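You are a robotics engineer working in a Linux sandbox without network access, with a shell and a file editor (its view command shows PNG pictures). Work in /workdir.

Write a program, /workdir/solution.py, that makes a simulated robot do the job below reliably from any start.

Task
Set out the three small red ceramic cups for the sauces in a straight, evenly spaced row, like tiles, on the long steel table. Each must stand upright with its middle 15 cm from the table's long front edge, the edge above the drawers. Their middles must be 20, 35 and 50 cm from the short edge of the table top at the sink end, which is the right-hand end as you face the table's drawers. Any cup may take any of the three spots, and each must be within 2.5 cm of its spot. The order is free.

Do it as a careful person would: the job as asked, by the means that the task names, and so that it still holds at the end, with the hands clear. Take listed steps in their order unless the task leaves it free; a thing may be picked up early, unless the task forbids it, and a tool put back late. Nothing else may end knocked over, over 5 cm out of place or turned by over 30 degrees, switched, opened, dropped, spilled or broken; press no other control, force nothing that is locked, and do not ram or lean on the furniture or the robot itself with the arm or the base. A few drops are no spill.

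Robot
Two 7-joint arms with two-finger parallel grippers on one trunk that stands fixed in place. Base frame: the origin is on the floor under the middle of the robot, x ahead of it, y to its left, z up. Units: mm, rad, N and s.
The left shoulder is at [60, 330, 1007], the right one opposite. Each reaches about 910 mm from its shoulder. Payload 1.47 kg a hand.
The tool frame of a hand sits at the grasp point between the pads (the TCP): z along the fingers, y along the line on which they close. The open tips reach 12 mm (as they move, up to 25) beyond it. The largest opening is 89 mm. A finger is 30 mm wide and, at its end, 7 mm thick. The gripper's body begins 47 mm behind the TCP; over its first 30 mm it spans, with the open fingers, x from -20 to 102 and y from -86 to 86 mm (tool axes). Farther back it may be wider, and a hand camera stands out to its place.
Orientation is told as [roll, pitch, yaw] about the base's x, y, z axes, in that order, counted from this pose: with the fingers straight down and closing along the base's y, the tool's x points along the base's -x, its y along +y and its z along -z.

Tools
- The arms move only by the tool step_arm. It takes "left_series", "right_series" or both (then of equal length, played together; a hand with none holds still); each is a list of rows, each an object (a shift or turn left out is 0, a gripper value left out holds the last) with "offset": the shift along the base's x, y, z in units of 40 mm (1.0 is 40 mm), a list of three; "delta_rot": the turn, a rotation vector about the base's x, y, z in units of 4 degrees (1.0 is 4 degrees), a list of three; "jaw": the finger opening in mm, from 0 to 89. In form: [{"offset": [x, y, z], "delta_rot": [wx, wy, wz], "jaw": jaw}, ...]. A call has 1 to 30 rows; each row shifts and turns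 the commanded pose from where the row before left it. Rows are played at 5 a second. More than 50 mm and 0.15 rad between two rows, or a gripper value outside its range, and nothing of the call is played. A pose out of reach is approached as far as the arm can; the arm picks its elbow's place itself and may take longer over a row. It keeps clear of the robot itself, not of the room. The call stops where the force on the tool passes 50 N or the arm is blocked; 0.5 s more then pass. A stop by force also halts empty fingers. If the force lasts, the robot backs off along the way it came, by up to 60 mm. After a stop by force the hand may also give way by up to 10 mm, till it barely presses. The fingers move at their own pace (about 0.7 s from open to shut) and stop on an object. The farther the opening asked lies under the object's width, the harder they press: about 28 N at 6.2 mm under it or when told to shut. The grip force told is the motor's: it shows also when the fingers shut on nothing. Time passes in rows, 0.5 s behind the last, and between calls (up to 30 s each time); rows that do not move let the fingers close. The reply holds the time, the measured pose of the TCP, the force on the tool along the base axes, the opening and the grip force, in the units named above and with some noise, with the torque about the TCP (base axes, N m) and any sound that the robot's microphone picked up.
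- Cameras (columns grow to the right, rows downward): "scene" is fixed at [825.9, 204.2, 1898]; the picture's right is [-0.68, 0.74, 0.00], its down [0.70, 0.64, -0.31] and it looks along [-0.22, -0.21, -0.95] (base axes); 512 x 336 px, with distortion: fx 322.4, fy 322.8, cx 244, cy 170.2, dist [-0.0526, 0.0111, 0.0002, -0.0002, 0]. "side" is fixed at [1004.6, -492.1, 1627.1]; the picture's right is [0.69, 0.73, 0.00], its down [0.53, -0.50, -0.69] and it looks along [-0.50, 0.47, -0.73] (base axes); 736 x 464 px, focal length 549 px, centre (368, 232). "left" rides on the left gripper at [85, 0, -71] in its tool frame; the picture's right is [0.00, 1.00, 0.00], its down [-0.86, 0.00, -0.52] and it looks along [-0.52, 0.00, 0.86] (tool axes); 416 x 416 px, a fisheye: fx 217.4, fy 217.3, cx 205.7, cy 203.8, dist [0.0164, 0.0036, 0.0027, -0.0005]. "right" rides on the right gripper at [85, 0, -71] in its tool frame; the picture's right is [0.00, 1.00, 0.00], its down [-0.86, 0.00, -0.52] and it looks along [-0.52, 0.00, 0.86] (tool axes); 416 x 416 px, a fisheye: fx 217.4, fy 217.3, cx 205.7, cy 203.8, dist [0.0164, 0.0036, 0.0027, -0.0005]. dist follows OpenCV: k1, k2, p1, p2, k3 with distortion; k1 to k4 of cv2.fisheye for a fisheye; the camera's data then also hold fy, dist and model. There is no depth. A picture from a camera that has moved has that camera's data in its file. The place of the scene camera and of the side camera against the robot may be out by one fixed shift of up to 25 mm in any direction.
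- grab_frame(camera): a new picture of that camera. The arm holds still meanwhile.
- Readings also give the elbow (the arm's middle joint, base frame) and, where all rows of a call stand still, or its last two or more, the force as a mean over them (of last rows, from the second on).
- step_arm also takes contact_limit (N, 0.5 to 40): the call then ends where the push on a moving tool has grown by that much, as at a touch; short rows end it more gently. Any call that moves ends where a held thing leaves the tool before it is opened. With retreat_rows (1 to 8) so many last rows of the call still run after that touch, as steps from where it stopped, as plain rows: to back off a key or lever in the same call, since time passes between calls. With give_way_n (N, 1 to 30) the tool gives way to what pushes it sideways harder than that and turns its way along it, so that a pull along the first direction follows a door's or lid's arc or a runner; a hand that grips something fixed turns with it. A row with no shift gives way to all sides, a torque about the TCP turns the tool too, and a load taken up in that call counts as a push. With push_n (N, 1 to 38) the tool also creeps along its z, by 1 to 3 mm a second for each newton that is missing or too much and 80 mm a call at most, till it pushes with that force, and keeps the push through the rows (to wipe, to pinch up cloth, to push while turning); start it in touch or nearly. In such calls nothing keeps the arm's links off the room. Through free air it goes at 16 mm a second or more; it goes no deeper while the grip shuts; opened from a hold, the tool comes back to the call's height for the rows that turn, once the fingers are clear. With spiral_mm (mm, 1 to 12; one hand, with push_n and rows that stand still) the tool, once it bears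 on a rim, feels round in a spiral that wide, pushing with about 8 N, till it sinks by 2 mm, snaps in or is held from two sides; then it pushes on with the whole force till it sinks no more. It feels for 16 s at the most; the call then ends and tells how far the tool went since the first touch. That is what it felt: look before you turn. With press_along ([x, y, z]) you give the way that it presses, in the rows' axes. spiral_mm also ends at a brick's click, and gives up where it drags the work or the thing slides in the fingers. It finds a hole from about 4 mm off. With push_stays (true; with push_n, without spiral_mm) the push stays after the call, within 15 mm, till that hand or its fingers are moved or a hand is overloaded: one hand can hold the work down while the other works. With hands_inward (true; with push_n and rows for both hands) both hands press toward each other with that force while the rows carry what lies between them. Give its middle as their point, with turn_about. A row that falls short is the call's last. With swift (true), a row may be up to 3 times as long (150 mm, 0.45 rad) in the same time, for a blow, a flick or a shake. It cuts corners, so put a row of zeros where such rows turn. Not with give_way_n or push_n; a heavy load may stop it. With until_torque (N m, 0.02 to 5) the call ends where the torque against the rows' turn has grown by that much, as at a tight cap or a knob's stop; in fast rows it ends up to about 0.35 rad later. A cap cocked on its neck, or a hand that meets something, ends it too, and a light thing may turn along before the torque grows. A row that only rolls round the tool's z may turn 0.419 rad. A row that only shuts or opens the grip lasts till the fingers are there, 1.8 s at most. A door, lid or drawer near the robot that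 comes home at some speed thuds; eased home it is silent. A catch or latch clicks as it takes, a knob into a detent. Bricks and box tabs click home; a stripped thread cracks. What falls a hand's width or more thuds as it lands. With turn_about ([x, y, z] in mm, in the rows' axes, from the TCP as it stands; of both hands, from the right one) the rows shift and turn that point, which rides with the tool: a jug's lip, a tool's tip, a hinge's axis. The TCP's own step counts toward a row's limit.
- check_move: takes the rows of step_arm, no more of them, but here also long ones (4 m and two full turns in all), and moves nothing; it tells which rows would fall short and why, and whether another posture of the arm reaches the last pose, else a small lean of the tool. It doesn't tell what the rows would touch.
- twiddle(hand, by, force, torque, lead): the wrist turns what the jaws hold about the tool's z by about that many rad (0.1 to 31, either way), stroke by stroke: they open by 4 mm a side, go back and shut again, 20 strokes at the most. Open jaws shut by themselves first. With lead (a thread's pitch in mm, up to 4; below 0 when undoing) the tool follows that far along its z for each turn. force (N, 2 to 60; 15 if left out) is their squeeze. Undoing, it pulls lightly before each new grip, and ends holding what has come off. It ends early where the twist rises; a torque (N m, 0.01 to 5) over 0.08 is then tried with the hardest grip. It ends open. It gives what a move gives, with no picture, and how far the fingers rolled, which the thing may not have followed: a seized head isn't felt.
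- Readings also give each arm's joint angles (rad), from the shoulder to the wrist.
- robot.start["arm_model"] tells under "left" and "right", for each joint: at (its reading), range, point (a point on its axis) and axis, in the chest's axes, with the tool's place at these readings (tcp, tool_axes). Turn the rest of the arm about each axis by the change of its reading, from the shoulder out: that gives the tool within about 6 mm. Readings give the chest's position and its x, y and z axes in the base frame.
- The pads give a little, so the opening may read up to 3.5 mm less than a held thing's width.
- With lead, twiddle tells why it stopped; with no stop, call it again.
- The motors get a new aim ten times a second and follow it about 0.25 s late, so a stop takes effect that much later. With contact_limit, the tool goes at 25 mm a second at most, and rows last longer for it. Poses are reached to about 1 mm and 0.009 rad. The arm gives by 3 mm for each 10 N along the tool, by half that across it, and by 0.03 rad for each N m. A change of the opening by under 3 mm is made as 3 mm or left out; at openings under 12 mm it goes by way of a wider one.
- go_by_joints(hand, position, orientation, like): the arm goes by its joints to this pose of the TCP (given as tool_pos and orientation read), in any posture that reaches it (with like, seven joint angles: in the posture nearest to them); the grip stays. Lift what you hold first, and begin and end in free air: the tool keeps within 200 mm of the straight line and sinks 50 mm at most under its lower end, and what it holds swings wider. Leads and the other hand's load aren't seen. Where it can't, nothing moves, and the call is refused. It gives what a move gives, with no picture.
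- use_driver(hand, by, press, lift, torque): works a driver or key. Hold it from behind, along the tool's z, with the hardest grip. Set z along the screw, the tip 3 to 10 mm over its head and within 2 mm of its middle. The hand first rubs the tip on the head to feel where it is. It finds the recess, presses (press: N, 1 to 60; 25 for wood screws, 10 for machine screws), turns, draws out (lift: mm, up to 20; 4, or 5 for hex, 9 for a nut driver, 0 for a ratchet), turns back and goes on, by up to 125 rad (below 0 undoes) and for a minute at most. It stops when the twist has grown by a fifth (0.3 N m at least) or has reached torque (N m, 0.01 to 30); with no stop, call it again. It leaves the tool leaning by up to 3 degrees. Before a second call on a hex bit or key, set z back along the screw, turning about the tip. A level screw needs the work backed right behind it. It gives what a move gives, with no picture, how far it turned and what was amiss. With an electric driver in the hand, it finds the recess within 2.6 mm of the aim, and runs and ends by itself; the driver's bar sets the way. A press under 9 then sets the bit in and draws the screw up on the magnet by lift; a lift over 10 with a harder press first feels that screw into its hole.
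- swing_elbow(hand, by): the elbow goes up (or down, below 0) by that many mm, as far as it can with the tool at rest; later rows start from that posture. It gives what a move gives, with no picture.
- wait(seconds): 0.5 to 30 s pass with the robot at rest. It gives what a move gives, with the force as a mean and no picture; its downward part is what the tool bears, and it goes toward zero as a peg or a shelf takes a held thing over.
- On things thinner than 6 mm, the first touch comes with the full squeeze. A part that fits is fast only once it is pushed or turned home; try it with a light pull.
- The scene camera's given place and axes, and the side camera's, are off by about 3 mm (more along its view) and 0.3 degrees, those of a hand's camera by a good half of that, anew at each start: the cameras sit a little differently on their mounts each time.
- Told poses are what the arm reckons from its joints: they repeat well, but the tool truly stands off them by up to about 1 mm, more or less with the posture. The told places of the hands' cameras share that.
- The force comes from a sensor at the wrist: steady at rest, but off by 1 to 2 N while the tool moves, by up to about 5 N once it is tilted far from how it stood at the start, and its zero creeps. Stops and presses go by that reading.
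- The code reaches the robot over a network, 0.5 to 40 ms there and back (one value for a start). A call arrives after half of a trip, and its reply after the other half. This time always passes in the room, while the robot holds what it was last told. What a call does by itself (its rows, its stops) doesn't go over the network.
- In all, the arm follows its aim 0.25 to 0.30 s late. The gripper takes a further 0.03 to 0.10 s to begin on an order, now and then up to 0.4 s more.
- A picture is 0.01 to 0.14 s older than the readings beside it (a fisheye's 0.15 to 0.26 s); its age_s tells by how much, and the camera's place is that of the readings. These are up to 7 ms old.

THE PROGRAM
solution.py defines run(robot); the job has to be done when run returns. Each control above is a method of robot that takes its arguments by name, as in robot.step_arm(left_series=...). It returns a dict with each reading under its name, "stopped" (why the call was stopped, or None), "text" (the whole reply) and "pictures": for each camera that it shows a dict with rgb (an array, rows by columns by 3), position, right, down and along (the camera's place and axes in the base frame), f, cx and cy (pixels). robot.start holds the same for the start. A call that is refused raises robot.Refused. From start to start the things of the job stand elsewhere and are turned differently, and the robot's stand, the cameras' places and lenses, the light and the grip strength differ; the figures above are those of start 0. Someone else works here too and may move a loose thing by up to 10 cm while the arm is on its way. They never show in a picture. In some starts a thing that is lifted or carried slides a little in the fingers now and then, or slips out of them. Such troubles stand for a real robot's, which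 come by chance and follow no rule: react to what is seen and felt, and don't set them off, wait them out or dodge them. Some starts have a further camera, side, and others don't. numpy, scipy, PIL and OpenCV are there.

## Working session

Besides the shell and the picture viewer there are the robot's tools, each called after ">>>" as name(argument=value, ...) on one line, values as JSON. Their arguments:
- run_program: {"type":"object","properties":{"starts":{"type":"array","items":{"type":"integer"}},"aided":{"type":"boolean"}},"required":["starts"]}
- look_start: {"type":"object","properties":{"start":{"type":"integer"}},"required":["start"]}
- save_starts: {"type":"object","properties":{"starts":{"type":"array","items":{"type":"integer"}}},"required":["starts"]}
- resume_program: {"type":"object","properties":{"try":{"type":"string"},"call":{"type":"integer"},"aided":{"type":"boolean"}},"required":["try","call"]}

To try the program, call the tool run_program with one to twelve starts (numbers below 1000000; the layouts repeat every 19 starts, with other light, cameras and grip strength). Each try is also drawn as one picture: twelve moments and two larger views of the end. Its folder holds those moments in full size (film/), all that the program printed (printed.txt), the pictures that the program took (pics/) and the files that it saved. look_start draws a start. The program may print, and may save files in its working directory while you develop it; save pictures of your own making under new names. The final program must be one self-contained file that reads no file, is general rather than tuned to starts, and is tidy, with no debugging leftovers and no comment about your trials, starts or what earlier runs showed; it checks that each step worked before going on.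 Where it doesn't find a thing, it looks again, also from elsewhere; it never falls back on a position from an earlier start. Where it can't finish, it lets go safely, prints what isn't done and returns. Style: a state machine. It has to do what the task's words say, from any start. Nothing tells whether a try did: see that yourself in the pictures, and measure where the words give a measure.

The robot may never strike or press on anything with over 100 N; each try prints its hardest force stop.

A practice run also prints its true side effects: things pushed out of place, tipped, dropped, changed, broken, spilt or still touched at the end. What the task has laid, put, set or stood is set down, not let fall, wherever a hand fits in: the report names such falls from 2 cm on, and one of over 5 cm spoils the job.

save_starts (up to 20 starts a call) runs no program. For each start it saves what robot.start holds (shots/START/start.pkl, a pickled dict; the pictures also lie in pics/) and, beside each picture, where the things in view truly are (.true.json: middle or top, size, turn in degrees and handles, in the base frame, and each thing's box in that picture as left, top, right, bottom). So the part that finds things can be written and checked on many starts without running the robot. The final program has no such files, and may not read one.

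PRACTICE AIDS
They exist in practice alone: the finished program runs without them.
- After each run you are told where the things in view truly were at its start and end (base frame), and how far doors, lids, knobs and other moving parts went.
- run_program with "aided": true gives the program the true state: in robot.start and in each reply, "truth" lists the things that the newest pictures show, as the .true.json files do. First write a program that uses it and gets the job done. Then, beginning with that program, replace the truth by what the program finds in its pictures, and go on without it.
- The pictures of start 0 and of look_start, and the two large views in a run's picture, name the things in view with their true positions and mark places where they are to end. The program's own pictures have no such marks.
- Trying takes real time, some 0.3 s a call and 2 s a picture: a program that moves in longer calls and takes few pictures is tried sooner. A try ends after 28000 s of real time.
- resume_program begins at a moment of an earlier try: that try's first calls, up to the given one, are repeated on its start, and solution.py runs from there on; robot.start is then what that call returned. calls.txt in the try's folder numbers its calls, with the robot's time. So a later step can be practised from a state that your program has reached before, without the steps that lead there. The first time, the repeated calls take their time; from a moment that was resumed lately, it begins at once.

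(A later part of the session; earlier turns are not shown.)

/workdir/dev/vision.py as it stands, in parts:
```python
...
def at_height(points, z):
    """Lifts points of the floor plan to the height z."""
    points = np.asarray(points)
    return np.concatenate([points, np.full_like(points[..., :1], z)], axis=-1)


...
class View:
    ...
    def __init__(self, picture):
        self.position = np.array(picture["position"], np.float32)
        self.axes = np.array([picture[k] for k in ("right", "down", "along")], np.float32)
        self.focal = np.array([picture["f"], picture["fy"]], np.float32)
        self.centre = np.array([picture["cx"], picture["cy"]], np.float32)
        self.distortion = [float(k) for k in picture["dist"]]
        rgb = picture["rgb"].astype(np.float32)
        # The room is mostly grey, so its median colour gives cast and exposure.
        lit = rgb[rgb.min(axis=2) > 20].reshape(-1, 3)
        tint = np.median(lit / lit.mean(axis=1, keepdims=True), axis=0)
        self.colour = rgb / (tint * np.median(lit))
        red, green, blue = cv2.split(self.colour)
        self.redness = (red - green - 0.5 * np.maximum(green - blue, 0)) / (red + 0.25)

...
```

```bash
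cd /workdir; cat > solution.py <<'E'
"""Sets the three red sauce cups out in a row on the steel table.

The hand cameras give the table's height, its front right corner and the cups.
A cup is wider than the jaws open, so it is pinched by its wall. It is carried low,
set down by touch, and passed on by way of the table where one arm can't reach both
ends. After every move the table is surveyed anew, and the next move follows from that.

Units are mm, rad and N. A pose is [x, y, z, roll, pitch, yaw] in the base frame.
"""
from dataclasses import dataclass, replace
from enum import Enum, auto
from itertools import product

import cv2
import numpy as np
from scipy.ndimage import gaussian_filter1d, map_coordinates, maximum_filter
from scipy.optimize import linear_sum_assignment
from scipy.spatial.transform import Rotation

# The task
ROW_DEPTH = 150.0                   # from the front edge
SPOT_DISTANCES = (200.0, 350.0, 500.0)  # from the right-hand end
TOLERANCE = 25.0
GOOD_ENOUGH = 10.0                  # a cup seen farther off its spot is set again
MAX_ROUNDS = 24

# The cups
CUP_RADIUS = 45.0
CUP_HEIGHT = 45.0
RIM_RADIUS = 42.5                   # where the pale lining meets the red glaze
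WALL_RADIUS = 40.0                  # middle of the wall where it is pinched
WALL_TAPER = 0.08
WALL_WIDTHS = (3.0, 18.0)           # openings that mean a wall is between the pads
LEAST_WEIGHT = 0.6

# Handling
SIDE = {"left": 1, "right": -1}
PINCH_DEPTH = 15.0                  # of the pads' middle under the rim
PAD_OFFSET = 9.0                    # of the pads' middle beyond the TCP, jaws nearly shut
PINCH_JAW = 34.0
OPEN_JAW = 89.0
HOVER = 48.0                        # rise that takes the finger tips clear of the rims
CARRY = 25.0                        # rise of a carried cup
FAR_LEAN = 0.4                      # lean of the hand that adds to its reach
SWINGS = np.radians([0, -15, 15, -30, 30, -45, 45, -60, 60])  # round the cup, from its near side
PASSING_DISTANCE = 112.0            # between the middles of a carried and a standing cup
FINGER_RADIUS = 64.0                # from a cup's middle to the open outer finger
FINGER_ROOM = CUP_RADIUS + 24.0     # from there to the middle of any other cup
REACH_MARGIN = 14.0

# Poses for the left hand; those for the right are their mirror images.
REST = (400.0, 450.0, 1150.0, 0.0, 0.0, 0.9)
REST_JOINTS = [-0.2, -0.35, -0.1, 1.85, 0.0, 1.6, -2.55]
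AHEAD = (580.0, 250.0, 1150.0, 0.0, 0.0, 0.15)
INNER = (530.0, 100.0, 1180.0, 0.0, 0.0, 0.0)
OUTER = (560.0, 470.0, 1130.0, 0.0, 0.0, 0.55)
FAR_OUT = (500.0, 650.0, 1130.0, 0.0, -0.15, 0.9)
NEAR = (470.0, 280.0, 1130.0, 0.0, -0.2, 0.2)
LOOKS = ((AHEAD, AHEAD), (INNER, OUTER), (OUTER, INNER), (FAR_OUT, FAR_OUT), (NEAR, NEAR))

# The space that is searched
TABLE_HEIGHTS = (740.0, 980.0)
TABLE_TURNS = np.radians(np.arange(-15.0, 15.1, 0.25))
CELL = 2.0
GRID = np.mgrid[250:1000:CELL, -950:950:CELL].transpose(1, 2, 0).astype(np.float32)


# ---------------------------------------------------------------- geometry

def heading(angle):
    return np.stack([np.cos(angle), np.sin(angle)], axis=-1)


def distance(a, b):
    return np.linalg.norm(np.subtract(a, b), axis=-1)


def at_height(points, z):
    """Lifts points of the floor plan to the height z."""
    return np.concatenate([points, np.full_like(points[..., :1], z)], axis=-1)


def for_hand(hand, left_pose):
    side = SIDE[hand]
    return np.multiply(left_pose, [1, side, 1, side, 1, side])


def finger_direction(pose):
    return Rotation.from_euler("xyz", pose[3:]).apply([0.0, 0.0, -1.0])


@dataclass(frozen=True)
class Table:
    """The table top: its front right corner, its turn about the vertical and its height."""
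    corner: np.ndarray
    turn: float
    z: float

    @property
    def rim_z(self):
        return self.z + CUP_HEIGHT

    def place(self, depth, from_end):
        return self.corner + depth * heading(self.turn) + from_end * heading(self.turn + np.pi / 2)

    @property
    def spots(self):
        return np.array([self.place(ROW_DEPTH, from_end) for from_end in SPOT_DISTANCES])


# ------------------------------------------------------------------ seeing

class View:
    """A picture of a hand's fisheye camera that can be read at points of the room."""

    FIELD = np.radians(60.0)

    def __init__(self, picture):
        self.position = np.array(picture["position"], np.float32)
        self.axes = np.array([picture[axis] for axis in ("right", "down", "along")], np.float32)
        self.focal = np.array([picture["f"], picture["fy"]], np.float32)
        self.centre = np.array([picture["cx"], picture["cy"]], np.float32)
        self.distortion = [float(k) for k in picture["dist"]]
        rgb = picture["rgb"].astype(np.float32)
        # Most of the room is grey, so its median gives the colour cast and the exposure.
        lit = rgb[rgb.min(axis=2) > 20]
        cast = np.median(lit / lit.mean(axis=1, keepdims=True), axis=0)
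        self.colour = rgb / (cast * np.median(lit))
        red, green, blue = cv2.split(self.colour)
        self.redness = (red - green - 0.5 * np.maximum(green - blue, 0)) / (red + 0.25)

    def read(self, image, points, z):
        """Reads an image at a 2D array of points on the plane z; NaN where out of view."""
        local = (at_height(points.astype(np.float32), z) - self.position) @ self.axes.T
        off_axis = np.hypot(local[..., 0], local[..., 1]) + 1e-6
        angle = np.arctan2(off_axis, local[..., 2])
        k1, k2, k3, k4 = self.distortion
        square = angle * angle
        bent = angle * (1 + square * (k1 + square * (k2 + square * (k3 + square * k4))))
        pixels = local[..., :2] * (bent / off_axis)[..., None] * self.focal + self.centre
        pixels[angle > self.FIELD] = -10
        return cv2.remap(image, pixels, None, cv2.INTER_LINEAR, borderValue=(np.nan,) * 4)


def rim_map(view, rim_z):
    """How much each grid cell looks like the middle of a red ring with no red inside."""
    radius = np.hypot(*np.mgrid[-50:51:CELL, -50:51:CELL])
    glaze = (radius > RIM_RADIUS) & (radius < RIM_RADIUS + 4)
    lining = (radius > RIM_RADIUS - 7) & (radius < RIM_RADIUS - 1.5)
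    inside = radius < RIM_RADIUS - 7
    kernel = glaze / glaze.sum() - lining / lining.sum() - inside / inside.sum()
    redness = np.clip(np.nan_to_num(view.read(view.redness, GRID, rim_z)), 0, 0.35)
    return np.maximum(cv2.filter2D(redness, -1, kernel.astype(np.float32)), 0)


def peaks(score, count):
    """Places and values of a map's highest peaks, at least a cup's radius apart."""
    is_peak = (score == maximum_filter(score, int(2 * CUP_RADIUS / CELL))) & (score > 0.02)
    order = np.argsort(-score[is_peak])[:count]
    return GRID[is_peak][order].astype(float), score[is_peak][order]


def find_rim_height(views):
    """The height at which the rims have their true size and coincide in all views."""
    def agreement(z):
        return peaks(sum(np.sqrt(rim_map(view, z)) for view in views), 3)[1].sum()

    rough = max(np.arange(*TABLE_HEIGHTS, 12.0) + CUP_HEIGHT, key=agreement)
    return float(max(rough + np.arange(-9.0, 9.1, 1.5), key=agreement))


def fit_rim(view, guess, rim_z):
    """Fits a rim near a guess. Gives its middle and the share of it that shows (0: no cup)."""
    spokes = heading(np.linspace(0, 2 * np.pi, 72, endpoint=False))
    design = np.column_stack([spokes, np.ones(len(spokes))])
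    stiffness = np.diag([0.01, 0.01, 2.0])  # the middle may shift, the radius hardly
    middle = np.array(guess, float)

    def along_spokes(image, radii):
        return view.read(image, middle + spokes[:, None] * radii[:, None], rim_z)

    for span in (7.0, 4.0):
        offsets = np.arange(-span, span, 0.25)
        rise = (along_spokes(view.redness, RIM_RADIUS + offsets + 1.5)
                - along_spokes(view.redness, RIM_RADIUS + offsets - 1.5))
        rise = gaussian_filter1d(np.nan_to_num(rise), 2, axis=1)
        found = offsets[rise.argmax(axis=1)]
        weight = strength = np.clip(rise.max(axis=1) / 0.07, 0, 1)
        for scale in (4.0, 2.0, 1.0, 1.0):
            weighted = design.T * weight
            shift = np.linalg.solve(weighted @ design + stiffness, weighted @ found)
            miss = found - design @ shift
            weight = strength / (1 + (miss / scale) ** 2) ** 2
        middle += shift[:2]

    lining = np.linspace(5, RIM_RADIUS - 5, 10)
    is_pale = (np.mean(along_spokes(view.redness, lining) < 0.15) > 0.85
               and np.median(np.nan_to_num(along_spokes(view.colour, lining))) > 0.35)
    return middle, float(np.mean(strength * (np.abs(miss) < 1.5))) * is_pale


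def find_cups(views, rim_z):
    """The middles of the upright cups in these views, three at the most."""
    sightings = [fit_rim(view, guess, rim_z)
                 for view in views for guess in peaks(rim_map(view, rim_z), 8)[0]]
    sightings = sorted((s for s in sightings if s[1] > 0.36), key=lambda s: -s[1])
    cups = []
    for middle, _ in sightings:
        if all(distance(middle, cup) > 1.8 * CUP_RADIUS for cup in cups):
            same = [s for s in sightings if distance(s[0], middle) < 15]
            cups.append(np.average([s[0] for s in same], axis=0, weights=[s[1] ** 3 for s in same]))
    return cups[:len(SPOT_DISTANCES)]


def step_maps(view, z):
    """The colour steps across x and across y on the plane z, each from 0 to 1."""
    colour = view.read(view.colour, GRID, z)
    in_view = cv2.erode(np.isfinite(colour[..., 0]).astype(np.uint8), np.ones((9, 9), np.uint8))
    red, green, blue = cv2.split(np.log(np.nan_to_num(colour) + 0.1))
    tone = cv2.merge([green, 3 * (red - green), 3 * (blue - green)])
    tone = cv2.GaussianBlur(cv2.medianBlur(tone, 5), (0, 0), 1.0)
    steps = np.linalg.norm(np.gradient(tone, axis=(0, 1)), axis=-1) * in_view
    return steps / (steps + 0.06)


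def find_table(views, z, cups):
    """Finds the top's front and right-hand edges around the cups, or gives None.

    Only steps that two views put in the same place count: those of the floor don't coincide.
    """
    across_x, across_y = np.sort([step_maps(view, z) for view in views], axis=0)[-2]

    def on_lines(steps, turn, offsets, span):
        points = offsets[:, None, None] * heading(turn) + span[:, None] * heading(turn + np.pi / 2)
        return map_coordinates(steps, np.moveaxis((points - GRID[0, 0]) / CELL, -1, 0), order=1)

    def best_front(turn):
        offsets = min(cups @ heading(turn)) - np.arange(20.0, 300.0)
        scores = on_lines(across_x, turn, offsets, np.arange(-700.0, 700.0, 8.0)).mean(axis=1)
        return scores.max(), offsets[scores.argmax()], turn

    _, front, turn = max(best_front(turn) for turn in TABLE_TURNS)
    left = turn + np.pi / 2
    offsets = np.arange(GRID[0, 0, 1], min(cups @ heading(left)) - 20.0)
    end_scores = np.percentile(
        on_lines(across_y, left, offsets, -front - np.arange(10.0, 220.0, 4.0)), 30, axis=1)
    end = offsets[end_scores.argmax()]
    front_score = np.median(on_lines(across_x, turn, np.array([front]), end + np.arange(10.0, 250.0)))
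    if min(front_score, end_scores.max()) < 0.25:
        return None
    return Table(front * heading(turn) + end * heading(left), turn, z)


# ---------------------------------------------------------------- planning

@dataclass(frozen=True)
class Pinch:
    """A hand's hold on the wall of a cup; angle points from the fingers to the cup's middle."""
    hand: str
    middle: np.ndarray
    rim_z: float
    angle: float
    lean: float

    def pose(self, rise=0.0):
        side = SIDE[self.hand]
        wall = self.middle - WALL_RADIUS * heading(self.angle)
        pose = np.array([*wall, self.rim_z - PINCH_DEPTH + rise,
                         -side * WALL_TAPER, self.lean, self.angle + side * np.pi / 2])
        pose[:3] -= PAD_OFFSET * finger_direction(pose)
        return pose


class Reach:
    """How far an arm gets, from the lengths of its links."""

    def __init__(self, start, hand):
        model = start["arm_model"][hand]
        shoulder, elbow, wrist = (np.array(model["point"][joint]) for joint in (1, 3, 5))
        self.shoulder = start["chest position"] + shoulder @ np.array(start["chest axes"])
        self.length = distance(shoulder, elbow) + distance(elbow, wrist)
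        wrist_to_tcp = np.array(model["tool_axes"]) @ (model["tcp"] - wrist)
        self.hand_offset, self.hand_length = np.hypot(*wrist_to_tcp[:2]), wrist_to_tcp[2]

    def spare(self, pose):
        """The length that the arm has left over at this pose."""
        fingers = finger_direction(pose)
        span = pose[:3] - self.hand_length * fingers - self.shoulder
        along = span @ fingers
        return self.length - np.hypot(along, distance(span, along * fingers) - self.hand_offset)


def way_is_free(cup, goal, others):
    """Whether a cup carried straight to its goal keeps its distance from the others."""
    way = np.linspace(cup, goal, 100)
    return all(distance(way, other).min() >= min(PASSING_DISTANCE, distance(cup, other) - 2)
               for other in others)


def open_jobs(cups, spots, tolerance):
    """Pairs cups and spots in their order along the table, so that no ways cross.

    Gives (cup, spot, the other cups) for the cups that are off their spots.
    """
    if not cups:
        return []
    gaps = distance(spots[:, None], np.array(cups))
    return [(cups[c], spots[s], cups[:c] + cups[c + 1:])
            for s, c in zip(*linear_sum_assignment(gaps ** 2)) if gaps[s, c] > tolerance]


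class Planner:
    """Lists the moves that bring the row forward, each as (pick, place), the best first."""

    def __init__(self, start, table):
        self.table = table
        self.reach = {hand: Reach(start, hand) for hand in SIDE}
        places = [table.place(depth, from_end)
                  for depth in (110.0, ROW_DEPTH) for from_end in np.arange(100.0, 1000.0, 25.0)]
        self.stopovers = sorted(
            places, key=lambda place: max(self.shoulder_distance(hand, place) for hand in SIDE))

    def shoulder_distance(self, hand, place):
        return distance(self.reach[hand].shoulder[:2], place)

    def moves(self, jobs):
        for cup, spot, others in jobs:
            for leans in ((0.0,), (0.0, FAR_LEAN)):
                yield from self.carries(cup, spot, others, leans)
                for stop in self.stopovers:
                    if distance(cup, stop) > CUP_RADIUS and any(self.carries(stop, spot, others, leans)):
                        yield from self.carries(cup, stop, others, leans)

    def carries(self, cup, goal, others, leans):
        if not way_is_free(cup, goal, others):
            return
        hands = sorted(SIDE, key=lambda hand: self.shoulder_distance(hand, [cup, goal]).max())
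        for lean, hand in product(leans, hands):
            yield from product(self.pinches(hand, cup, lean, others),
                               self.pinches(hand, goal, lean, others))

    def pinches(self, hand, middle, lean, others):
        """The holds on a cup at this place that are in reach and leave room for the fingers."""
        dx, dy = middle - self.reach[hand].shoulder[:2]
        for angle in np.arctan2(dy, dx) + SIDE[hand] * SWINGS:
            pinch = Pinch(hand, middle, self.table.rim_z, angle, lean)
            finger = middle - FINGER_RADIUS * heading(angle)
            if (self.reach[hand].spare(pinch.pose(HOVER)) > REACH_MARGIN
                    and all(distance(finger, other) > FINGER_ROOM for other in others)):
                yield pinch


# ------------------------------------------------------------------ moving

def rows_along(poses):
    """The rows of step_arm that lead through these poses."""
    poses = np.array(poses)
    turned = Rotation.from_euler("xyz", poses[:, 3:])
    turns = (turned[1:] * turned[:-1].inv()).as_rotvec(degrees=True) / 4
    shifts = np.diff(poses[:, :3], axis=0) / 40
    return [{"offset": shift.tolist(), "delta_rot": turn.tolist()} for shift, turn in zip(shifts, turns)]


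class Arms:
    """Both arms, with their latest readings."""

    MAX_ROWS = 30
    ROW_TURN = 0.09

    def __init__(self, robot):
        self.robot = robot
        self.readings = dict(robot.start)

    def pose(self, hand):
        """The measured pose, its yaw counted round the middle of the wrist's useful range."""
        roll, pitch, yaw = self.readings[f"{hand}_orientation"]
        middle = SIDE[hand] * np.pi / 2
        yaw = middle + (yaw - middle + np.pi) % (2 * np.pi) - np.pi
        return np.array([*self.readings[f"{hand}_tool_pos"], roll, pitch, yaw])

    def is_at(self, hand, pose):
        error = self.pose(hand) - pose
        return np.linalg.norm(error[:3]) < 5 and np.linalg.norm(error[3:]) < 0.05

    def holds_wall(self, hand):
        return WALL_WIDTHS[0] < self.readings[f"{hand}_grip_width"] < WALL_WIDTHS[1]

    def move(self, targets, row_length=28.0, jaw=None, **options):
        """Takes hands straight to poses, easing in and out. Tells whether they got there unstopped."""
        changes = {hand: target - self.pose(hand) for hand, target in targets.items()}
        count = 1 + int(max(max(np.linalg.norm(change[:3]) / row_length,
                                np.linalg.norm(change[3:]) / self.ROW_TURN)
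                            for change in changes.values()))
        share = np.linspace(0, 1, count + 1)[:, None]
        share = share * share * (3 - 2 * share)
        series = {f"{hand}_series": rows_along(self.pose(hand) + share * change)
                  for hand, change in changes.items()}
        if jaw is not None:
            for rows in series.values():
                rows[0]["jaw"] = jaw
        for first in range(0, count, self.MAX_ROWS):
            part = {name: rows[first:first + self.MAX_ROWS] for name, rows in series.items()}
            self.readings.update(self.robot.step_arm(**part, **options))
            if self.readings["stopped"]:
                print("Stopped:", self.readings["stopped"])
                return False
        return all(self.is_at(hand, target) for hand, target in targets.items())

    def shift_height(self, hand, rise, **options):
        return self.move({hand: self.pose(hand) + [0, 0, rise, 0, 0, 0]}, **options)

    def can_follow(self, hand, poses):
        corners = [self.pose(hand), *poses]
        path = [pose for a, b in zip(corners, corners[1:]) for pose in np.linspace(a, b, 3, endpoint=False)]
        reply = self.robot.check_move(**{f"{hand}_series": rows_along([*path, corners[-1]])})
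        return "fall short" not in reply["text"]

    def rest(self, hand):
        """Draws a hand back to its own side, in a posture that leaves the wrist free to turn."""
        pose = for_hand(hand, REST)
        if self.is_at(hand, pose):
            return True
        try:
            self.readings.update(self.robot.go_by_joints(
                hand=hand, position=pose[:3].tolist(), orientation=pose[3:].tolist(), like=REST_JOINTS))
        except self.robot.Refused:
            return self.move({hand: pose})
        return self.is_at(hand, pose)

    def set_jaw(self, hand, jaw):
        self.readings.update(self.robot.step_arm(**{f"{hand}_series": [{"jaw": jaw}]}))

    def settle(self):
        self.readings.update(self.robot.wait(seconds=0.5))

    def load(self, hand):
        """The downward force on a hand at rest."""
        self.settle()
        return -self.readings[f"{hand}_mean force"][2]

    def look(self, *hands):
        self.settle()
        return [View(self.robot.grab_frame(camera=hand)["pictures"][hand]) for hand in hands]

    def look_from(self, left_pose, right_pose):
        self.move({"left": for_hand("left", left_pose), "right": for_hand("right", right_pose)},
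                  jaw=OPEN_JAW)
        return self.look(*SIDE)


# ----------------------------------------------------------- state machine

class State(Enum):
    PREPARE = auto()
    MEASURE_TABLE = auto()
    SURVEY = auto()
    PLAN = auto()
    AIM = auto()
    GRASP = auto()
    LIFT = auto()
    CARRY = auto()
    SET_DOWN = auto()
    WITHDRAW = auto()
    REPORT = auto()
    END = auto()


class Job:
    """Each state has a method of its name, which does one step, checks it and gives the next state."""

    def __init__(self, robot):
        self.robot = robot
        self.arms = Arms(robot)
        self.table = self.planner = None
        self.cups = []
        self.pick = self.place = None
        self.empty_load = 0.0
        self.rounds = 0
        self.setbacks = 0   # since a cup was last carried all the way

    def run(self):
        state = State.PREPARE
        while state is not State.END:
            try:
                state = getattr(self, state.name.lower())()
            except self.robot.Refused as refusal:
                print(f"A call was refused in {state.name}: {refusal}")
                state = self.after_refusal(state)

    def after_refusal(self, state):
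        if state in (State.LIFT, State.CARRY):
            return State.SET_DOWN
        if state in (State.AIM, State.GRASP, State.SET_DOWN):
            return State.WITHDRAW
        return State.REPORT

    def setback(self, what, next_state):
        print(what)
        self.setbacks += 1
        return next_state

    def prepare(self):
        for _ in range(2):
            if all([self.arms.rest(hand) for hand in SIDE]):
                return State.MEASURE_TABLE
        print("The arms don't get to their rest poses.")
        return State.REPORT

    def measure_table(self):
        views = []
        for number, look in enumerate(LOOKS, 1):
            views += self.arms.look_from(*look)
            if number < 3:
                continue
            rim_z = find_rim_height(views)
            cups = np.array(find_cups(views, rim_z))
            rough = find_table(views, rim_z - CUP_HEIGHT, cups) if len(cups) else None
            if rough is None:
                continue
            corner_views = self.look_at_corner(rough)
            close = find_table(corner_views, rough.z, cups)
            views += corner_views
            if close is not None and distance(close.corner, rough.corner) < 12:
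                self.table = replace(rough, corner=(rough.corner + close.corner) / 2)
                self.planner = Planner(self.robot.start, self.table)
                print(f"Table top at {self.table.z:.0f}, spots at {self.table.spots.round().tolist()}.")
                return State.SURVEY
        print("The table's corner or the cups are not to be seen.")
        return State.REPORT

    def look_at_corner(self, table):
        """Two views from above the top, where nothing under it hides its edges."""
        views = []
        for depth, from_end, height, yaw in ((40, 60, 240, -1.55), (90, 150, 210, -2.0)):
            self.arms.move({"right": np.array([*table.place(depth, from_end), table.z + height, 0, 0, yaw])})
            views += self.arms.look("right")
        return views

    def survey(self):
        views = []
        for look in LOOKS:
            views += self.arms.look_from(*look)
            self.cups = find_cups(views, self.table.rim_z)
            if len(self.cups) == len(SPOT_DISTANCES):
                break
        print(f"Cups at {np.round(self.cups).tolist()}.")
        return State.PLAN

    def plan(self):
        jobs = open_jobs(self.cups, self.table.spots, GOOD_ENOUGH)
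        self.rounds += 1
        if not jobs or self.rounds > MAX_ROUNDS:
            return State.REPORT
        # After repeated setbacks the best moves are passed over, so that another hold is tried.
        moves = list(self.planner.moves(jobs[:1]) if False else self.planner.moves(jobs))
        for pick, place in moves[:30]:
            self.arms.rest("left" if pick.hand == "right" else "right")
            poses = [pick.pose(HOVER), pick.pose(), pick.pose(CARRY),
                     place.pose(CARRY), place.pose(), place.pose(HOVER)]
            if self.arms.can_follow(pick.hand, poses):
                self.pick, self.place = pick, place
                print(f"The {pick.hand} hand takes the cup at {pick.middle.round()} to {place.middle.round()}.")
                return State.AIM
        print("No move is in reach.")
        return State.REPORT

    def aim(self):
        hand = self.pick.hand
        if not self.arms.move({hand: self.pick.pose(HOVER)}, jaw=PINCH_JAW):
            return self.setback("The hand did not get above the cup.", State.WITHDRAW)
        seen = find_cups(self.arms.look(hand), self.table.rim_z)
        near = [cup for cup in seen if distance(cup, self.pick.middle) < 12]
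        if not near:
            return self.setback("The cup is not where it was seen.", State.WITHDRAW)
        self.pick = replace(self.pick, middle=near[0])
        return State.GRASP

    def grasp(self):
        hand = self.pick.hand
        if not (self.arms.move({hand: self.pick.pose(HOVER - 10)})
                and self.arms.move({hand: self.pick.pose()}, row_length=4, contact_limit=5)):
            return self.setback("The fingers did not get down beside the wall.", State.WITHDRAW)
        self.empty_load = self.arms.load(hand)
        self.arms.set_jaw(hand, 0)
        if not self.arms.holds_wall(hand):
            return self.setback("The fingers did not shut on the wall.", State.WITHDRAW)
        return State.LIFT

    def lift(self):
        hand = self.pick.hand
        lifted = self.arms.move({hand: self.pick.pose(CARRY)}, row_length=6)
        weight = self.arms.load(hand) - self.empty_load
        if not (lifted and weight > LEAST_WEIGHT and self.arms.holds_wall(hand)):
            return self.setback("The cup did not come up with the hand.", State.SET_DOWN)
        return State.CARRY

    def carry(self):
        hand = self.place.hand
        if not (self.arms.move({hand: self.place.pose(CARRY)}, row_length=18)
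                and self.arms.holds_wall(hand)):
            return self.setback("The cup did not get to its goal in the hand.", State.SET_DOWN)
        self.setbacks = 0
        return State.SET_DOWN

    def set_down(self):
        """Lowers a held cup till the table bears it. A touch that comes early is felt twice."""
        hand = self.place.hand
        table_level = self.place.pose()[2]
        for _ in range(4):
            if not self.arms.holds_wall(hand):
                break
            before = self.arms.pose(hand)[2]
            self.arms.shift_height(hand, min(table_level, before) - before - 8, row_length=2.5, contact_limit=3)
            after = self.arms.pose(hand)[2]
            if self.arms.readings["stopped"] and (after < table_level + 3 or after > before - 2):
                break
        return State.WITHDRAW

    def withdraw(self):
        """Lets go, if need be, and takes the fingers straight up out of the cup."""
        hand = self.pick.hand
        if self.arms.readings[f"{hand}_grip_width"] > WALL_WIDTHS[0]:
            self.arms.set_jaw(hand, max(PINCH_JAW, min(OPEN_JAW, self.arms.readings[f"{hand}_grip_width"] + 8)))
        clear_z = self.pick.pose(HOVER)[2]
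        for _ in range(2):
            rise = clear_z - self.arms.pose(hand)[2]
            if rise < 3 or self.arms.shift_height(hand, rise, row_length=10):
                break
        return State.SURVEY

    def report(self):
        if self.table is None:
            print("Not done: no cup was set out.")
            return State.END
        gaps = [min((distance(cup, spot) for cup in self.cups), default=np.inf) for spot in self.table.spots]
        for from_end, gap in zip(SPOT_DISTANCES, gaps):
            if gap <= TOLERANCE:
                print(f"Done: a cup stands {gap:.0f} mm from the spot at {from_end / 10:.0f} cm.")
            else:
                print(f"Not done: no upright cup on the spot at {from_end / 10:.0f} cm.")
        return State.END


def run(robot):
    Job(robot).run()
E
python3 - <<'E'
s=open('/workdir/solution.py').read()
a=s.index("        # After repeated setbacks"); b=s.index("            self.arms.rest(\"left\" if")
s=s[:a]+"""        moves = list(islice(self.planner.moves(jobs), 200))
        # After repeated setbacks the choice starts farther down the list, with another hold.
        first = 9 * (self.setbacks // 2) % max(len(moves), 1)
        for pick, place in (moves[first:] + moves[:first])[:40]:
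"""+s[b:]
s=s.replace("from itertools import product","from itertools import islice, product")
open('/workdir/solution.py','w').write(s)
E
cat > dev/t4.py <<'E'
import sys,glob,pickle,time; sys.path.insert(0,'.')
from solution import *
np.set_printoptions(precision=1,suppress=True,linewidth=200)
start=pickle.load(open('shots/0/start.pkl','rb'))
for f in sorted(glob.glob('dev/data/*.pkl')):
    D=pickle.load(open(f,'rb'))
    V=[View(p) for t,c,p,tr in D['log'] if t in 'ABC']; K=[View(p) for t,c,p,tr in D['log'] if t[0]=='K']
    t0=time.time(); z=find_rim_height(V); t1=time.time()
    cups=np.array(find_cups(V,z)); T=find_table(V,z-45,cups); C=find_table(K,z-45,cups); t2=time.time()
    tr=np.array([D['front'],D['end']])
    e=[float(distance(np.array(D['cups']),c).min().round(1)) for c in cups]
    P=Planner(start,T); cups=list(cups); seq=[]
    for i in range(8):
        J=open_jobs(cups,T.spots,10)
        if not J: break
        m=list(islice(P.moves(J),200))
        pick,place=m[0]
        cups=[place.middle if c is pick.middle else c for c in cups]; seq.append(pick.hand[0]+('*' if pick.lean else ''))
    print(f[-7:-4],z,e,T.corner-tr,np.degrees(T.turn),C and C.corner-tr,seq,np.round([t1-t0,t2-t1,time.time()-t2],1))
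E
python3 dev/t4.py
```

```text
100 905.0 [2.1, 1.8, 1.9] [2.5 3. ] 0.0 [3.9 0.9] ['r', 'l', 'l'] [7.8 1.5 0. ]
101 906.5 [0.5, 0.3, 0.8] [2.1 4. ] 0.0 [1.9 4.2] ['l', 'r', 'l', 'r', 'l'] [6.7 1.4 0. ]
102 908.0 [2.7, 5.2, 4.8] [-1.6  7. ] 0.0 [5.  6.8] ['r', 'l', 'r', 'l'] [6.7 1.4 0. ]
103 906.5 [4.5, 2.9, 3.7] [-1.8 -2. ] 0.0 [-2.4  7.2] ['r', 'l', 'r', 'l'] [6.7 1.4 0. ]
104 905.0 [4.6, 3.9, 4.3] [-5.7  2.6] -0.25 [2.6 6. ] ['r', 'l', 'r', 'l'] [6.7 1.4 0. ]
105 908.0 [1.9, 2.4, 2.4] [1.3 3.2] 0.25 [4.2 4. ] ['r', 'l', 'r', 'l'] [6.9 1.3 0. ]
106 906.5 [4.6, 2.0, 4.4] [-2.  4.] 0.0 [2.1 5. ] ['r', 'l', 'l'] [6.1 1.3 0. ]
107 902.0 [2.3, 2.3, 2.7] [ 0.4 -0.6] 0.25 [-0.9  1.6] ['r', 'l', 'r', 'l'] [6.4 1.4 0. ]
108 908.0 [3.9, 3.1, 3.8] [1.  3.2] 0.25 [3.2 5.8] ['r', 'r', 'l'] [7.4 1.5 0. ]
109 903.5 [1.3, 2.7, 1.9] [0.6 0.2] 0.25 [-0.5  4. ] ['r', 'l', 'r', 'l'] [6.2 1.2 0. ]
110 905.0 [0.5, 1.0, 1.1] [0.1 2. ] 0.0 [2.1 4. ] ['r', 'l', 'r', 'l'] [6.  1.2 0. ]
111 902.0 [0.9, 1.9, 1.6] [0.2 4. ] 0.0 [4.2 4. ] ['r', 'l', 'r', 'l'] [6.8 1.2 0. ]
112 908.0 [3.5, 2.7, 0.8] [3.7 2.8] 0.5 [2. 2.] ['r', 'l', 'r', 'l'] [6.4 1.2 0. ]
113 905.0 [2.6, 2.2, 1.7] [-0.8  4. ] -0.25 [3.5 2. ] ['r', 'l', 'l'] [6.3 1.3 0. ]
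114 905.0 [4.0, 1.1, 2.3] [3.  0.4] 0.25 [ 3.9 -1.8] ['r', 'l', 'r', 'l'] [6.8 1.2 0. ]
115 903.5 [1.6, 2.4, 2.4] [0.5 0. ] 0.0 [ 3.1 -1.1] ['r', 'r', 'l'] [6.2 1.3 0. ]
```

>>> run_program(starts=[114,113,112])

```text
start 114: the program ran to its end; ended at 173 s after 110 calls; force stops 0; side effects: none; picture: runs/007_start114/film.png
truly, at the start (base frame, mm): ramekin middle [680.0, 61.0, 883.0], turned 22.0 degrees; front of the carving table top [685.0, -100.0, 860.0], turned 0.0 degrees; ramekin middle [733.0, 199.0, 883.0], turned 16.0 degrees; ramekin middle [610.0, 463.0, 883.0], turned 173.0 degrees
truly, at the end (base frame, mm): ramekin middle [699.0, -346.0, 883.0], turned -9.0 degrees; front of the carving table top [685.0, -100.0, 860.0], turned 0.0 degrees; ramekin middle [697.0, -196.0, 883.0], turned -21.0 degrees; ramekin middle [697.0, -47.0, 883.0], turned 127.0 degrees; kitchen scale tare button middle [864.0, -175.0, 879.0], slid to -0.0 (shut 0.0, open 2.0); meat claw middle [882.0, 84.0, 871.0], turned 8.0 degrees
truly, parts that move: kitchen scale tare button slides from 0 (shut) to 2 (open) mm: -0 at the start, -0 to -0 on the way, -0 at the end; right table drawer slides from 0 (shut) to 380 (open) mm: 0 at the start, 0 to 0 on the way, 0 at the end; middle table drawer slides from 0 (shut) to 380 (open) mm: 0 at the start, 0 to 0 on the way, 0 at the end
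Table top at 860, spots at [[698.0, -347.0], [698.0, -197.0], [697.0, -47.0]].
Cups at [[610.0, 457.0], [732.0, 197.0], [681.0, 61.0]].
The right hand takes the cup at [681.  61.] to [ 698. -347.].
The cup is not where it was seen.
Cups at [[694.0, -6.0], [609.0, 458.0], [731.0, 197.0]].
The right hand takes the cup at [694.  -6.] to [ 698. -347.].
Stopped: stopped in row 12 (right hand): the force on the tool changed by as much as was asked; the commanded pose now lies on the row's line, as far along as the tool got
Cups at [[609.0, 458.0], [732.0, 197.0], [699.0, -347.0]].
The left hand takes the cup at [732. 197.] to [657.   3.].
Stopped: stopped in row 12 (left hand): the force on the tool changed by as much as was asked; the commanded pose now lies on the row's line, as far along as the tool got
Cups at [[610.0, 458.0], [658.0, 2.0], [699.0, -347.0]].
The right hand takes the cup at [658.   2.] to [ 698. -197.].
Stopped: stopped in row 12 (right hand): the force on the tool changed by as much as was asked; the commanded pose now lies on the row's line, as far along as the tool got
Cups at [[700.0, -197.0], [610.0, 458.0], [700.0, -347.0]].
The left hand takes the cup at [610. 458.] to [697. -47.].
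Stopped: stopped in row 13 (left hand): the force on the tool changed by as much as was asked; the commanded pose now lies on the row's line, as far along as the tool got
Cups at [[700.0, -197.0], [699.0, -48.0], [700.0, -347.0]].
Done: a cup stands 2 mm from the spot at 20 cm.
Done: a cup stands 2 mm from the spot at 35 cm.
Done: a cup stands 2 mm from the spot at 50 cm.

start 113: the program ran to its end; ended at 144 s after 92 calls; force stops 0; side effects: none; picture: runs/007_start113/film.png
truly, at the start (base frame, mm): ramekin middle [585.0, 146.0, 883.0], turned 92.0 degrees; front of the carving table top [585.0, -50.0, 860.0], turned 0.0 degrees; ramekin middle [640.0, 250.0, 883.0], turned 0.0 degrees; ramekin middle [522.0, 264.0, 883.0], turned 95.0 degrees; kitchen scale tare button middle [764.0, -125.0, 879.0], slid to -0.0 (shut 0.0, open 2.0)
truly, at the end (base frame, mm): ramekin middle [602.0, -298.0, 883.0], turned 52.0 degrees; front of the carving table top [585.0, -50.0, 860.0], turned 0.0 degrees; ramekin middle [601.0, -146.0, 883.0], turned -3.0 degrees; ramekin middle [603.0, 3.0, 883.0], turned 72.0 degrees; kitchen scale tare button middle [764.0, -125.0, 879.0], slid to -0.0 (shut 0.0, open 2.0); meat claw middle [782.0, 134.0, 871.0], turned 8.0 degrees; kitchen scale middle [850.0, -70.0, 869.0], turned -90.0 degrees; tea towel middle [905.0, -338.0, 863.0], its own corners [[738.0, -224.0, 861.0], [740.0, -229.0, 863.0], [747.0, -228.0, 864.0], [751.0, -228.0, 866.0]], 27% lying open
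truly, parts that move: kitchen scale tare button slides from 0 (shut) to 2 (open) mm: -0 at the start, -0 to -0 on the way, -0 at the end; right table drawer slides from 0 (shut) to 380 (open) mm: 0 at the start, 0 to 0 on the way, 0 at the end; middle table drawer slides from 0 (shut) to 380 (open) mm: 0 at the start, 0 to 0 on the way, 0 at the end
Table top at 860, spots at [[601.0, -297.0], [601.0, -147.0], [602.0, 3.0]].
Cups at [[524.0, 263.0], [640.0, 249.0], [585.0, 145.0]].
The right hand takes the cup at [585. 145.] to [ 601. -297.].
The cup is not where it was seen.
Cups at [[524.0, 263.0], [640.0, 249.0], [504.0, 109.0]].
The right hand takes the cup at [504. 109.] to [ 601. -297.].
Stopped: stopped in row 10 (right hand): the force on the tool changed by as much as was asked; the commanded pose now lies on the row's line, as far along as the tool got
Stopped: stopped in row 3 (right hand): the force on the tool changed by as much as was asked; the commanded pose now lies on the row's line, as far along as the tool got
Cups at [[524.0, 263.0], [640.0, 249.0], [600.0, -296.0]].
The left hand takes the cup at [640. 249.] to [ 601. -147.].
Stopped: stopped in row 12 (left hand): the force on the tool changed by as much as was asked; the commanded pose now lies on the row's line, as far along as the tool got
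Cups at [[524.0, 263.0], [600.0, -144.0], [600.0, -295.0]].
The left hand takes the cup at [524. 263.] to [602.   3.].
Stopped: stopped in row 12 (left hand): the force on the tool changed by as much as was asked; the commanded pose now lies on the row's line, as far along as the tool got
Cups at [[600.0, -145.0], [602.0, 5.0], [601.0, -296.0]].
Done: a cup stands 1 mm from the spot at 20 cm.
Done: a cup stands 3 mm from the spot at 35 cm.
Done: a cup stands 2 mm from the spot at 50 cm.

start 112: the program ran to its end; ended at 155 s after 101 calls; force stops 0; side effects: none; picture: runs/007_start112/film.png
truly, at the start (base frame, mm): ramekin middle [614.0, 41.0, 883.0], turned -53.0 degrees; front of the carving table top [685.0, -50.0, 860.0], turned 0.0 degrees; ramekin middle [666.0, 249.0, 883.0], turned -66.0 degrees; ramekin middle [647.0, 388.0, 883.0], turned 82.0 degrees
truly, at the end (base frame, mm): ramekin middle [699.0, -297.0, 883.0], turned -86.0 degrees; front of the carving table top [685.0, -50.0, 860.0], turned 0.0 degrees; ramekin middle [698.0, -148.0, 883.0], turned -102.0 degrees; ramekin middle [698.0, 4.0, 883.0], turned 48.0 degrees; kitchen scale tare button middle [864.0, -125.0, 879.0], slid to -0.0 (shut 0.0, open 2.0); meat claw middle [882.0, 134.0, 871.0], turned 8.0 degrees
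truly, parts that move: kitchen scale tare button slides from 0 (shut) to 2 (open) mm: -0 at the start, -0 to -0 on the way, -0 at the end; right table drawer slides from 0 (shut) to 380 (open) mm: 0 at the start, 0 to 0 on the way, 0 at the end; middle table drawer slides from 0 (shut) to 380 (open) mm: 0 at the start, 0 to 0 on the way, 0 at the end
Table top at 860, spots at [[700.0, -297.0], [698.0, -147.0], [697.0, 3.0]].
Cups at [[663.0, 248.0], [643.0, 387.0], [614.0, 39.0]].
The right hand takes the cup at [614.  39.] to [ 700. -297.].
Stopped: stopped in row 11 (right hand): the force on the tool changed by as much as was asked; the commanded pose now lies on the row's line, as far along as the tool got
Cups at [[663.0, 248.0], [643.0, 387.0], [699.0, -297.0]].
The left hand takes the cup at [663. 248.] to [657.   3.].
Stopped: stopped in row 12 (left hand): the force on the tool changed by as much as was asked; the commanded pose now lies on the row's line, as far along as the tool got
Cups at [[643.0, 387.0], [657.0, 2.0], [700.0, -297.0]].
The right hand takes the cup at [657.   2.] to [ 698. -147.].
Stopped: stopped in row 12 (right hand): the force on the tool changed by as much as was asked; the commanded pose now lies on the row's line, as far along as the tool got
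Cups at [[643.0, 387.0], [698.0, -149.0], [700.0, -297.0]].
The left hand takes the cup at [643. 387.] to [697.   3.].
Stopped: stopped in row 11 (left hand): the force on the tool changed by as much as was asked; the commanded pose now lies on the row's line, as far along as the tool got
Stopped: stopped in row 3 (left hand): the force on the tool changed by as much as was asked; the commanded pose now lies on the row's line, as far along as the tool got
Cups at [[698.0, -149.0], [700.0, -297.0], [698.0, 3.0]].
Done: a cup stands 0 mm from the spot at 20 cm.
Done: a cup stands 3 mm from the spot at 35 cm.
Done: a cup stands 1 mm from the spot at 50 cm.
```

View /workdir/runs/007_start114/film.png

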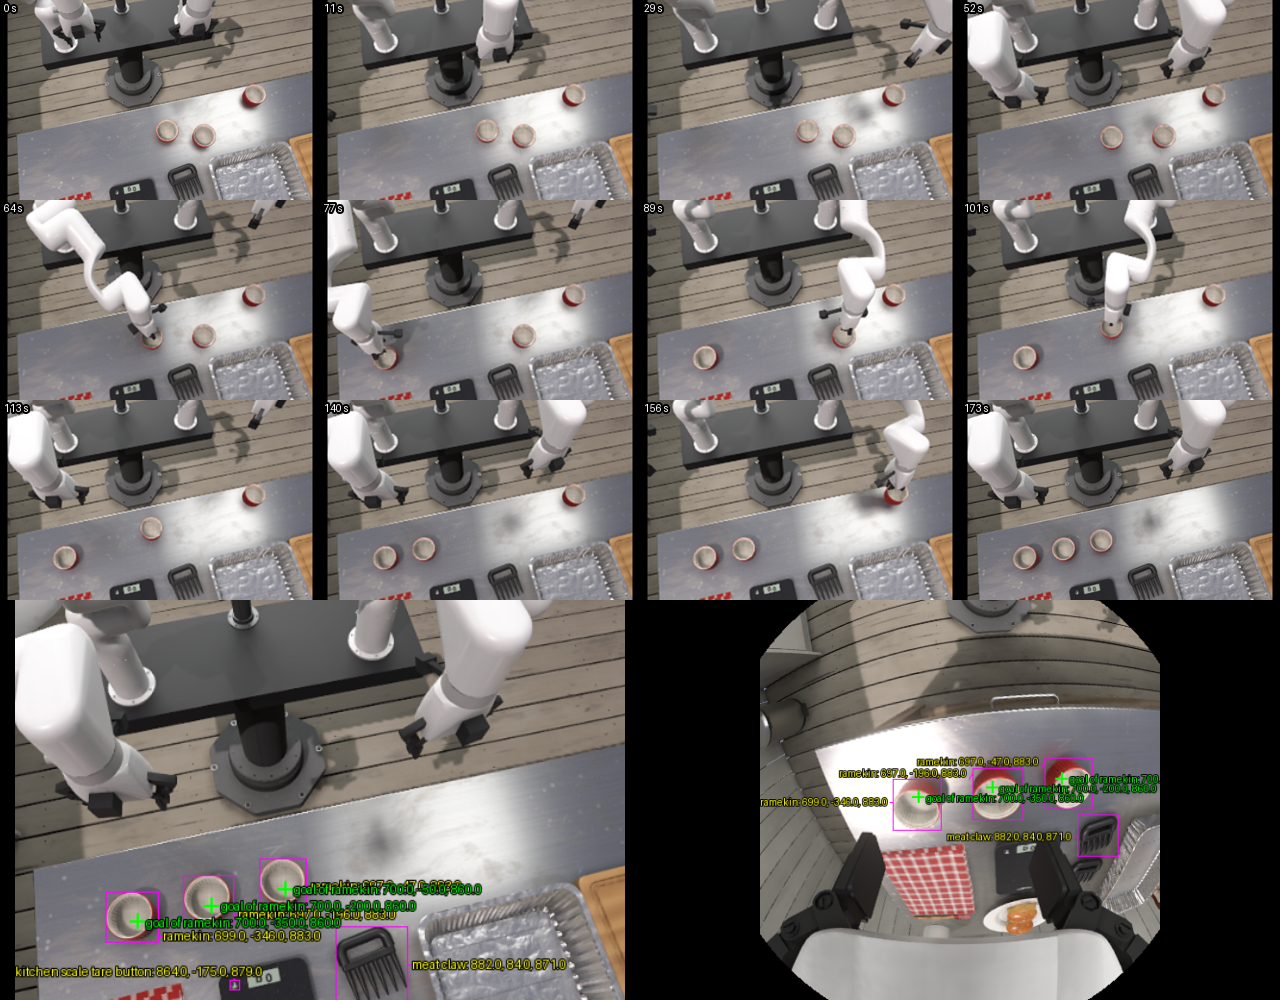

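```bash
cd /workdir; cp solution.py dev/v1.py; cat > dev/score.py <<'E'
import sys,glob,re
for d in sorted(glob.glob(f'runs/{sys.argv[1]}_*')):
    t=open(d+'/printed.txt').read()
    print(d,[l[:70] for l in t.splitlines() if not re.match(r'Table top|Cups at|The (left|right) hand takes|Done|Stopped.*changed by as much',l)])
E
```

```text
(no output)
```

```bash
cd /workdir; python3 - <<'E'
s=open('solution.py').read()
s=s.replace("""                print("Stopped:", self.readings["stopped"])\n""","")
s=s.replace("""        print(what)
""","""        print(what, self.arms.readings["stopped"] or "")
""")
s=s.replace("""        print(f"Cups at {np.round(self.cups).tolist()}.")\n""","")
s=s.replace("""print(f"The {pick.hand} hand takes the cup at {pick.middle.round()} to {place.middle.round()}.")""","""print(f"{pick.hand}: {pick.middle.round()} to {place.middle.round()}")""")
s=s.replace("""            if gap <= TOLERANCE:
                print(f"Done: a cup stands {gap:.0f} mm from the spot at {from_end / 10:.0f} cm.")
            else:
                print(f"Not done: no upright cup on the spot at {from_end / 10:.0f} cm.")
""","""            if gap > TOLERANCE:
                print(f"Not done: no upright cup on the spot at {from_end / 10:.0f} cm.")
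        if max(gaps) <= TOLERANCE:
            print(f"Done: the cups stand within {max(gaps):.0f} mm of their spots.")
""")
s=s.replace("""                print(f"Table top at {self.table.z:.0f}, spots at {self.table.spots.round().tolist()}.")\n""","")
open('solution.py','w').write(s)
E
sed -i 's/Table top|Cups at|The (left|right) hand takes|Done/left:|right:|Done/' dev/score.py
```

```text
(no output)
```

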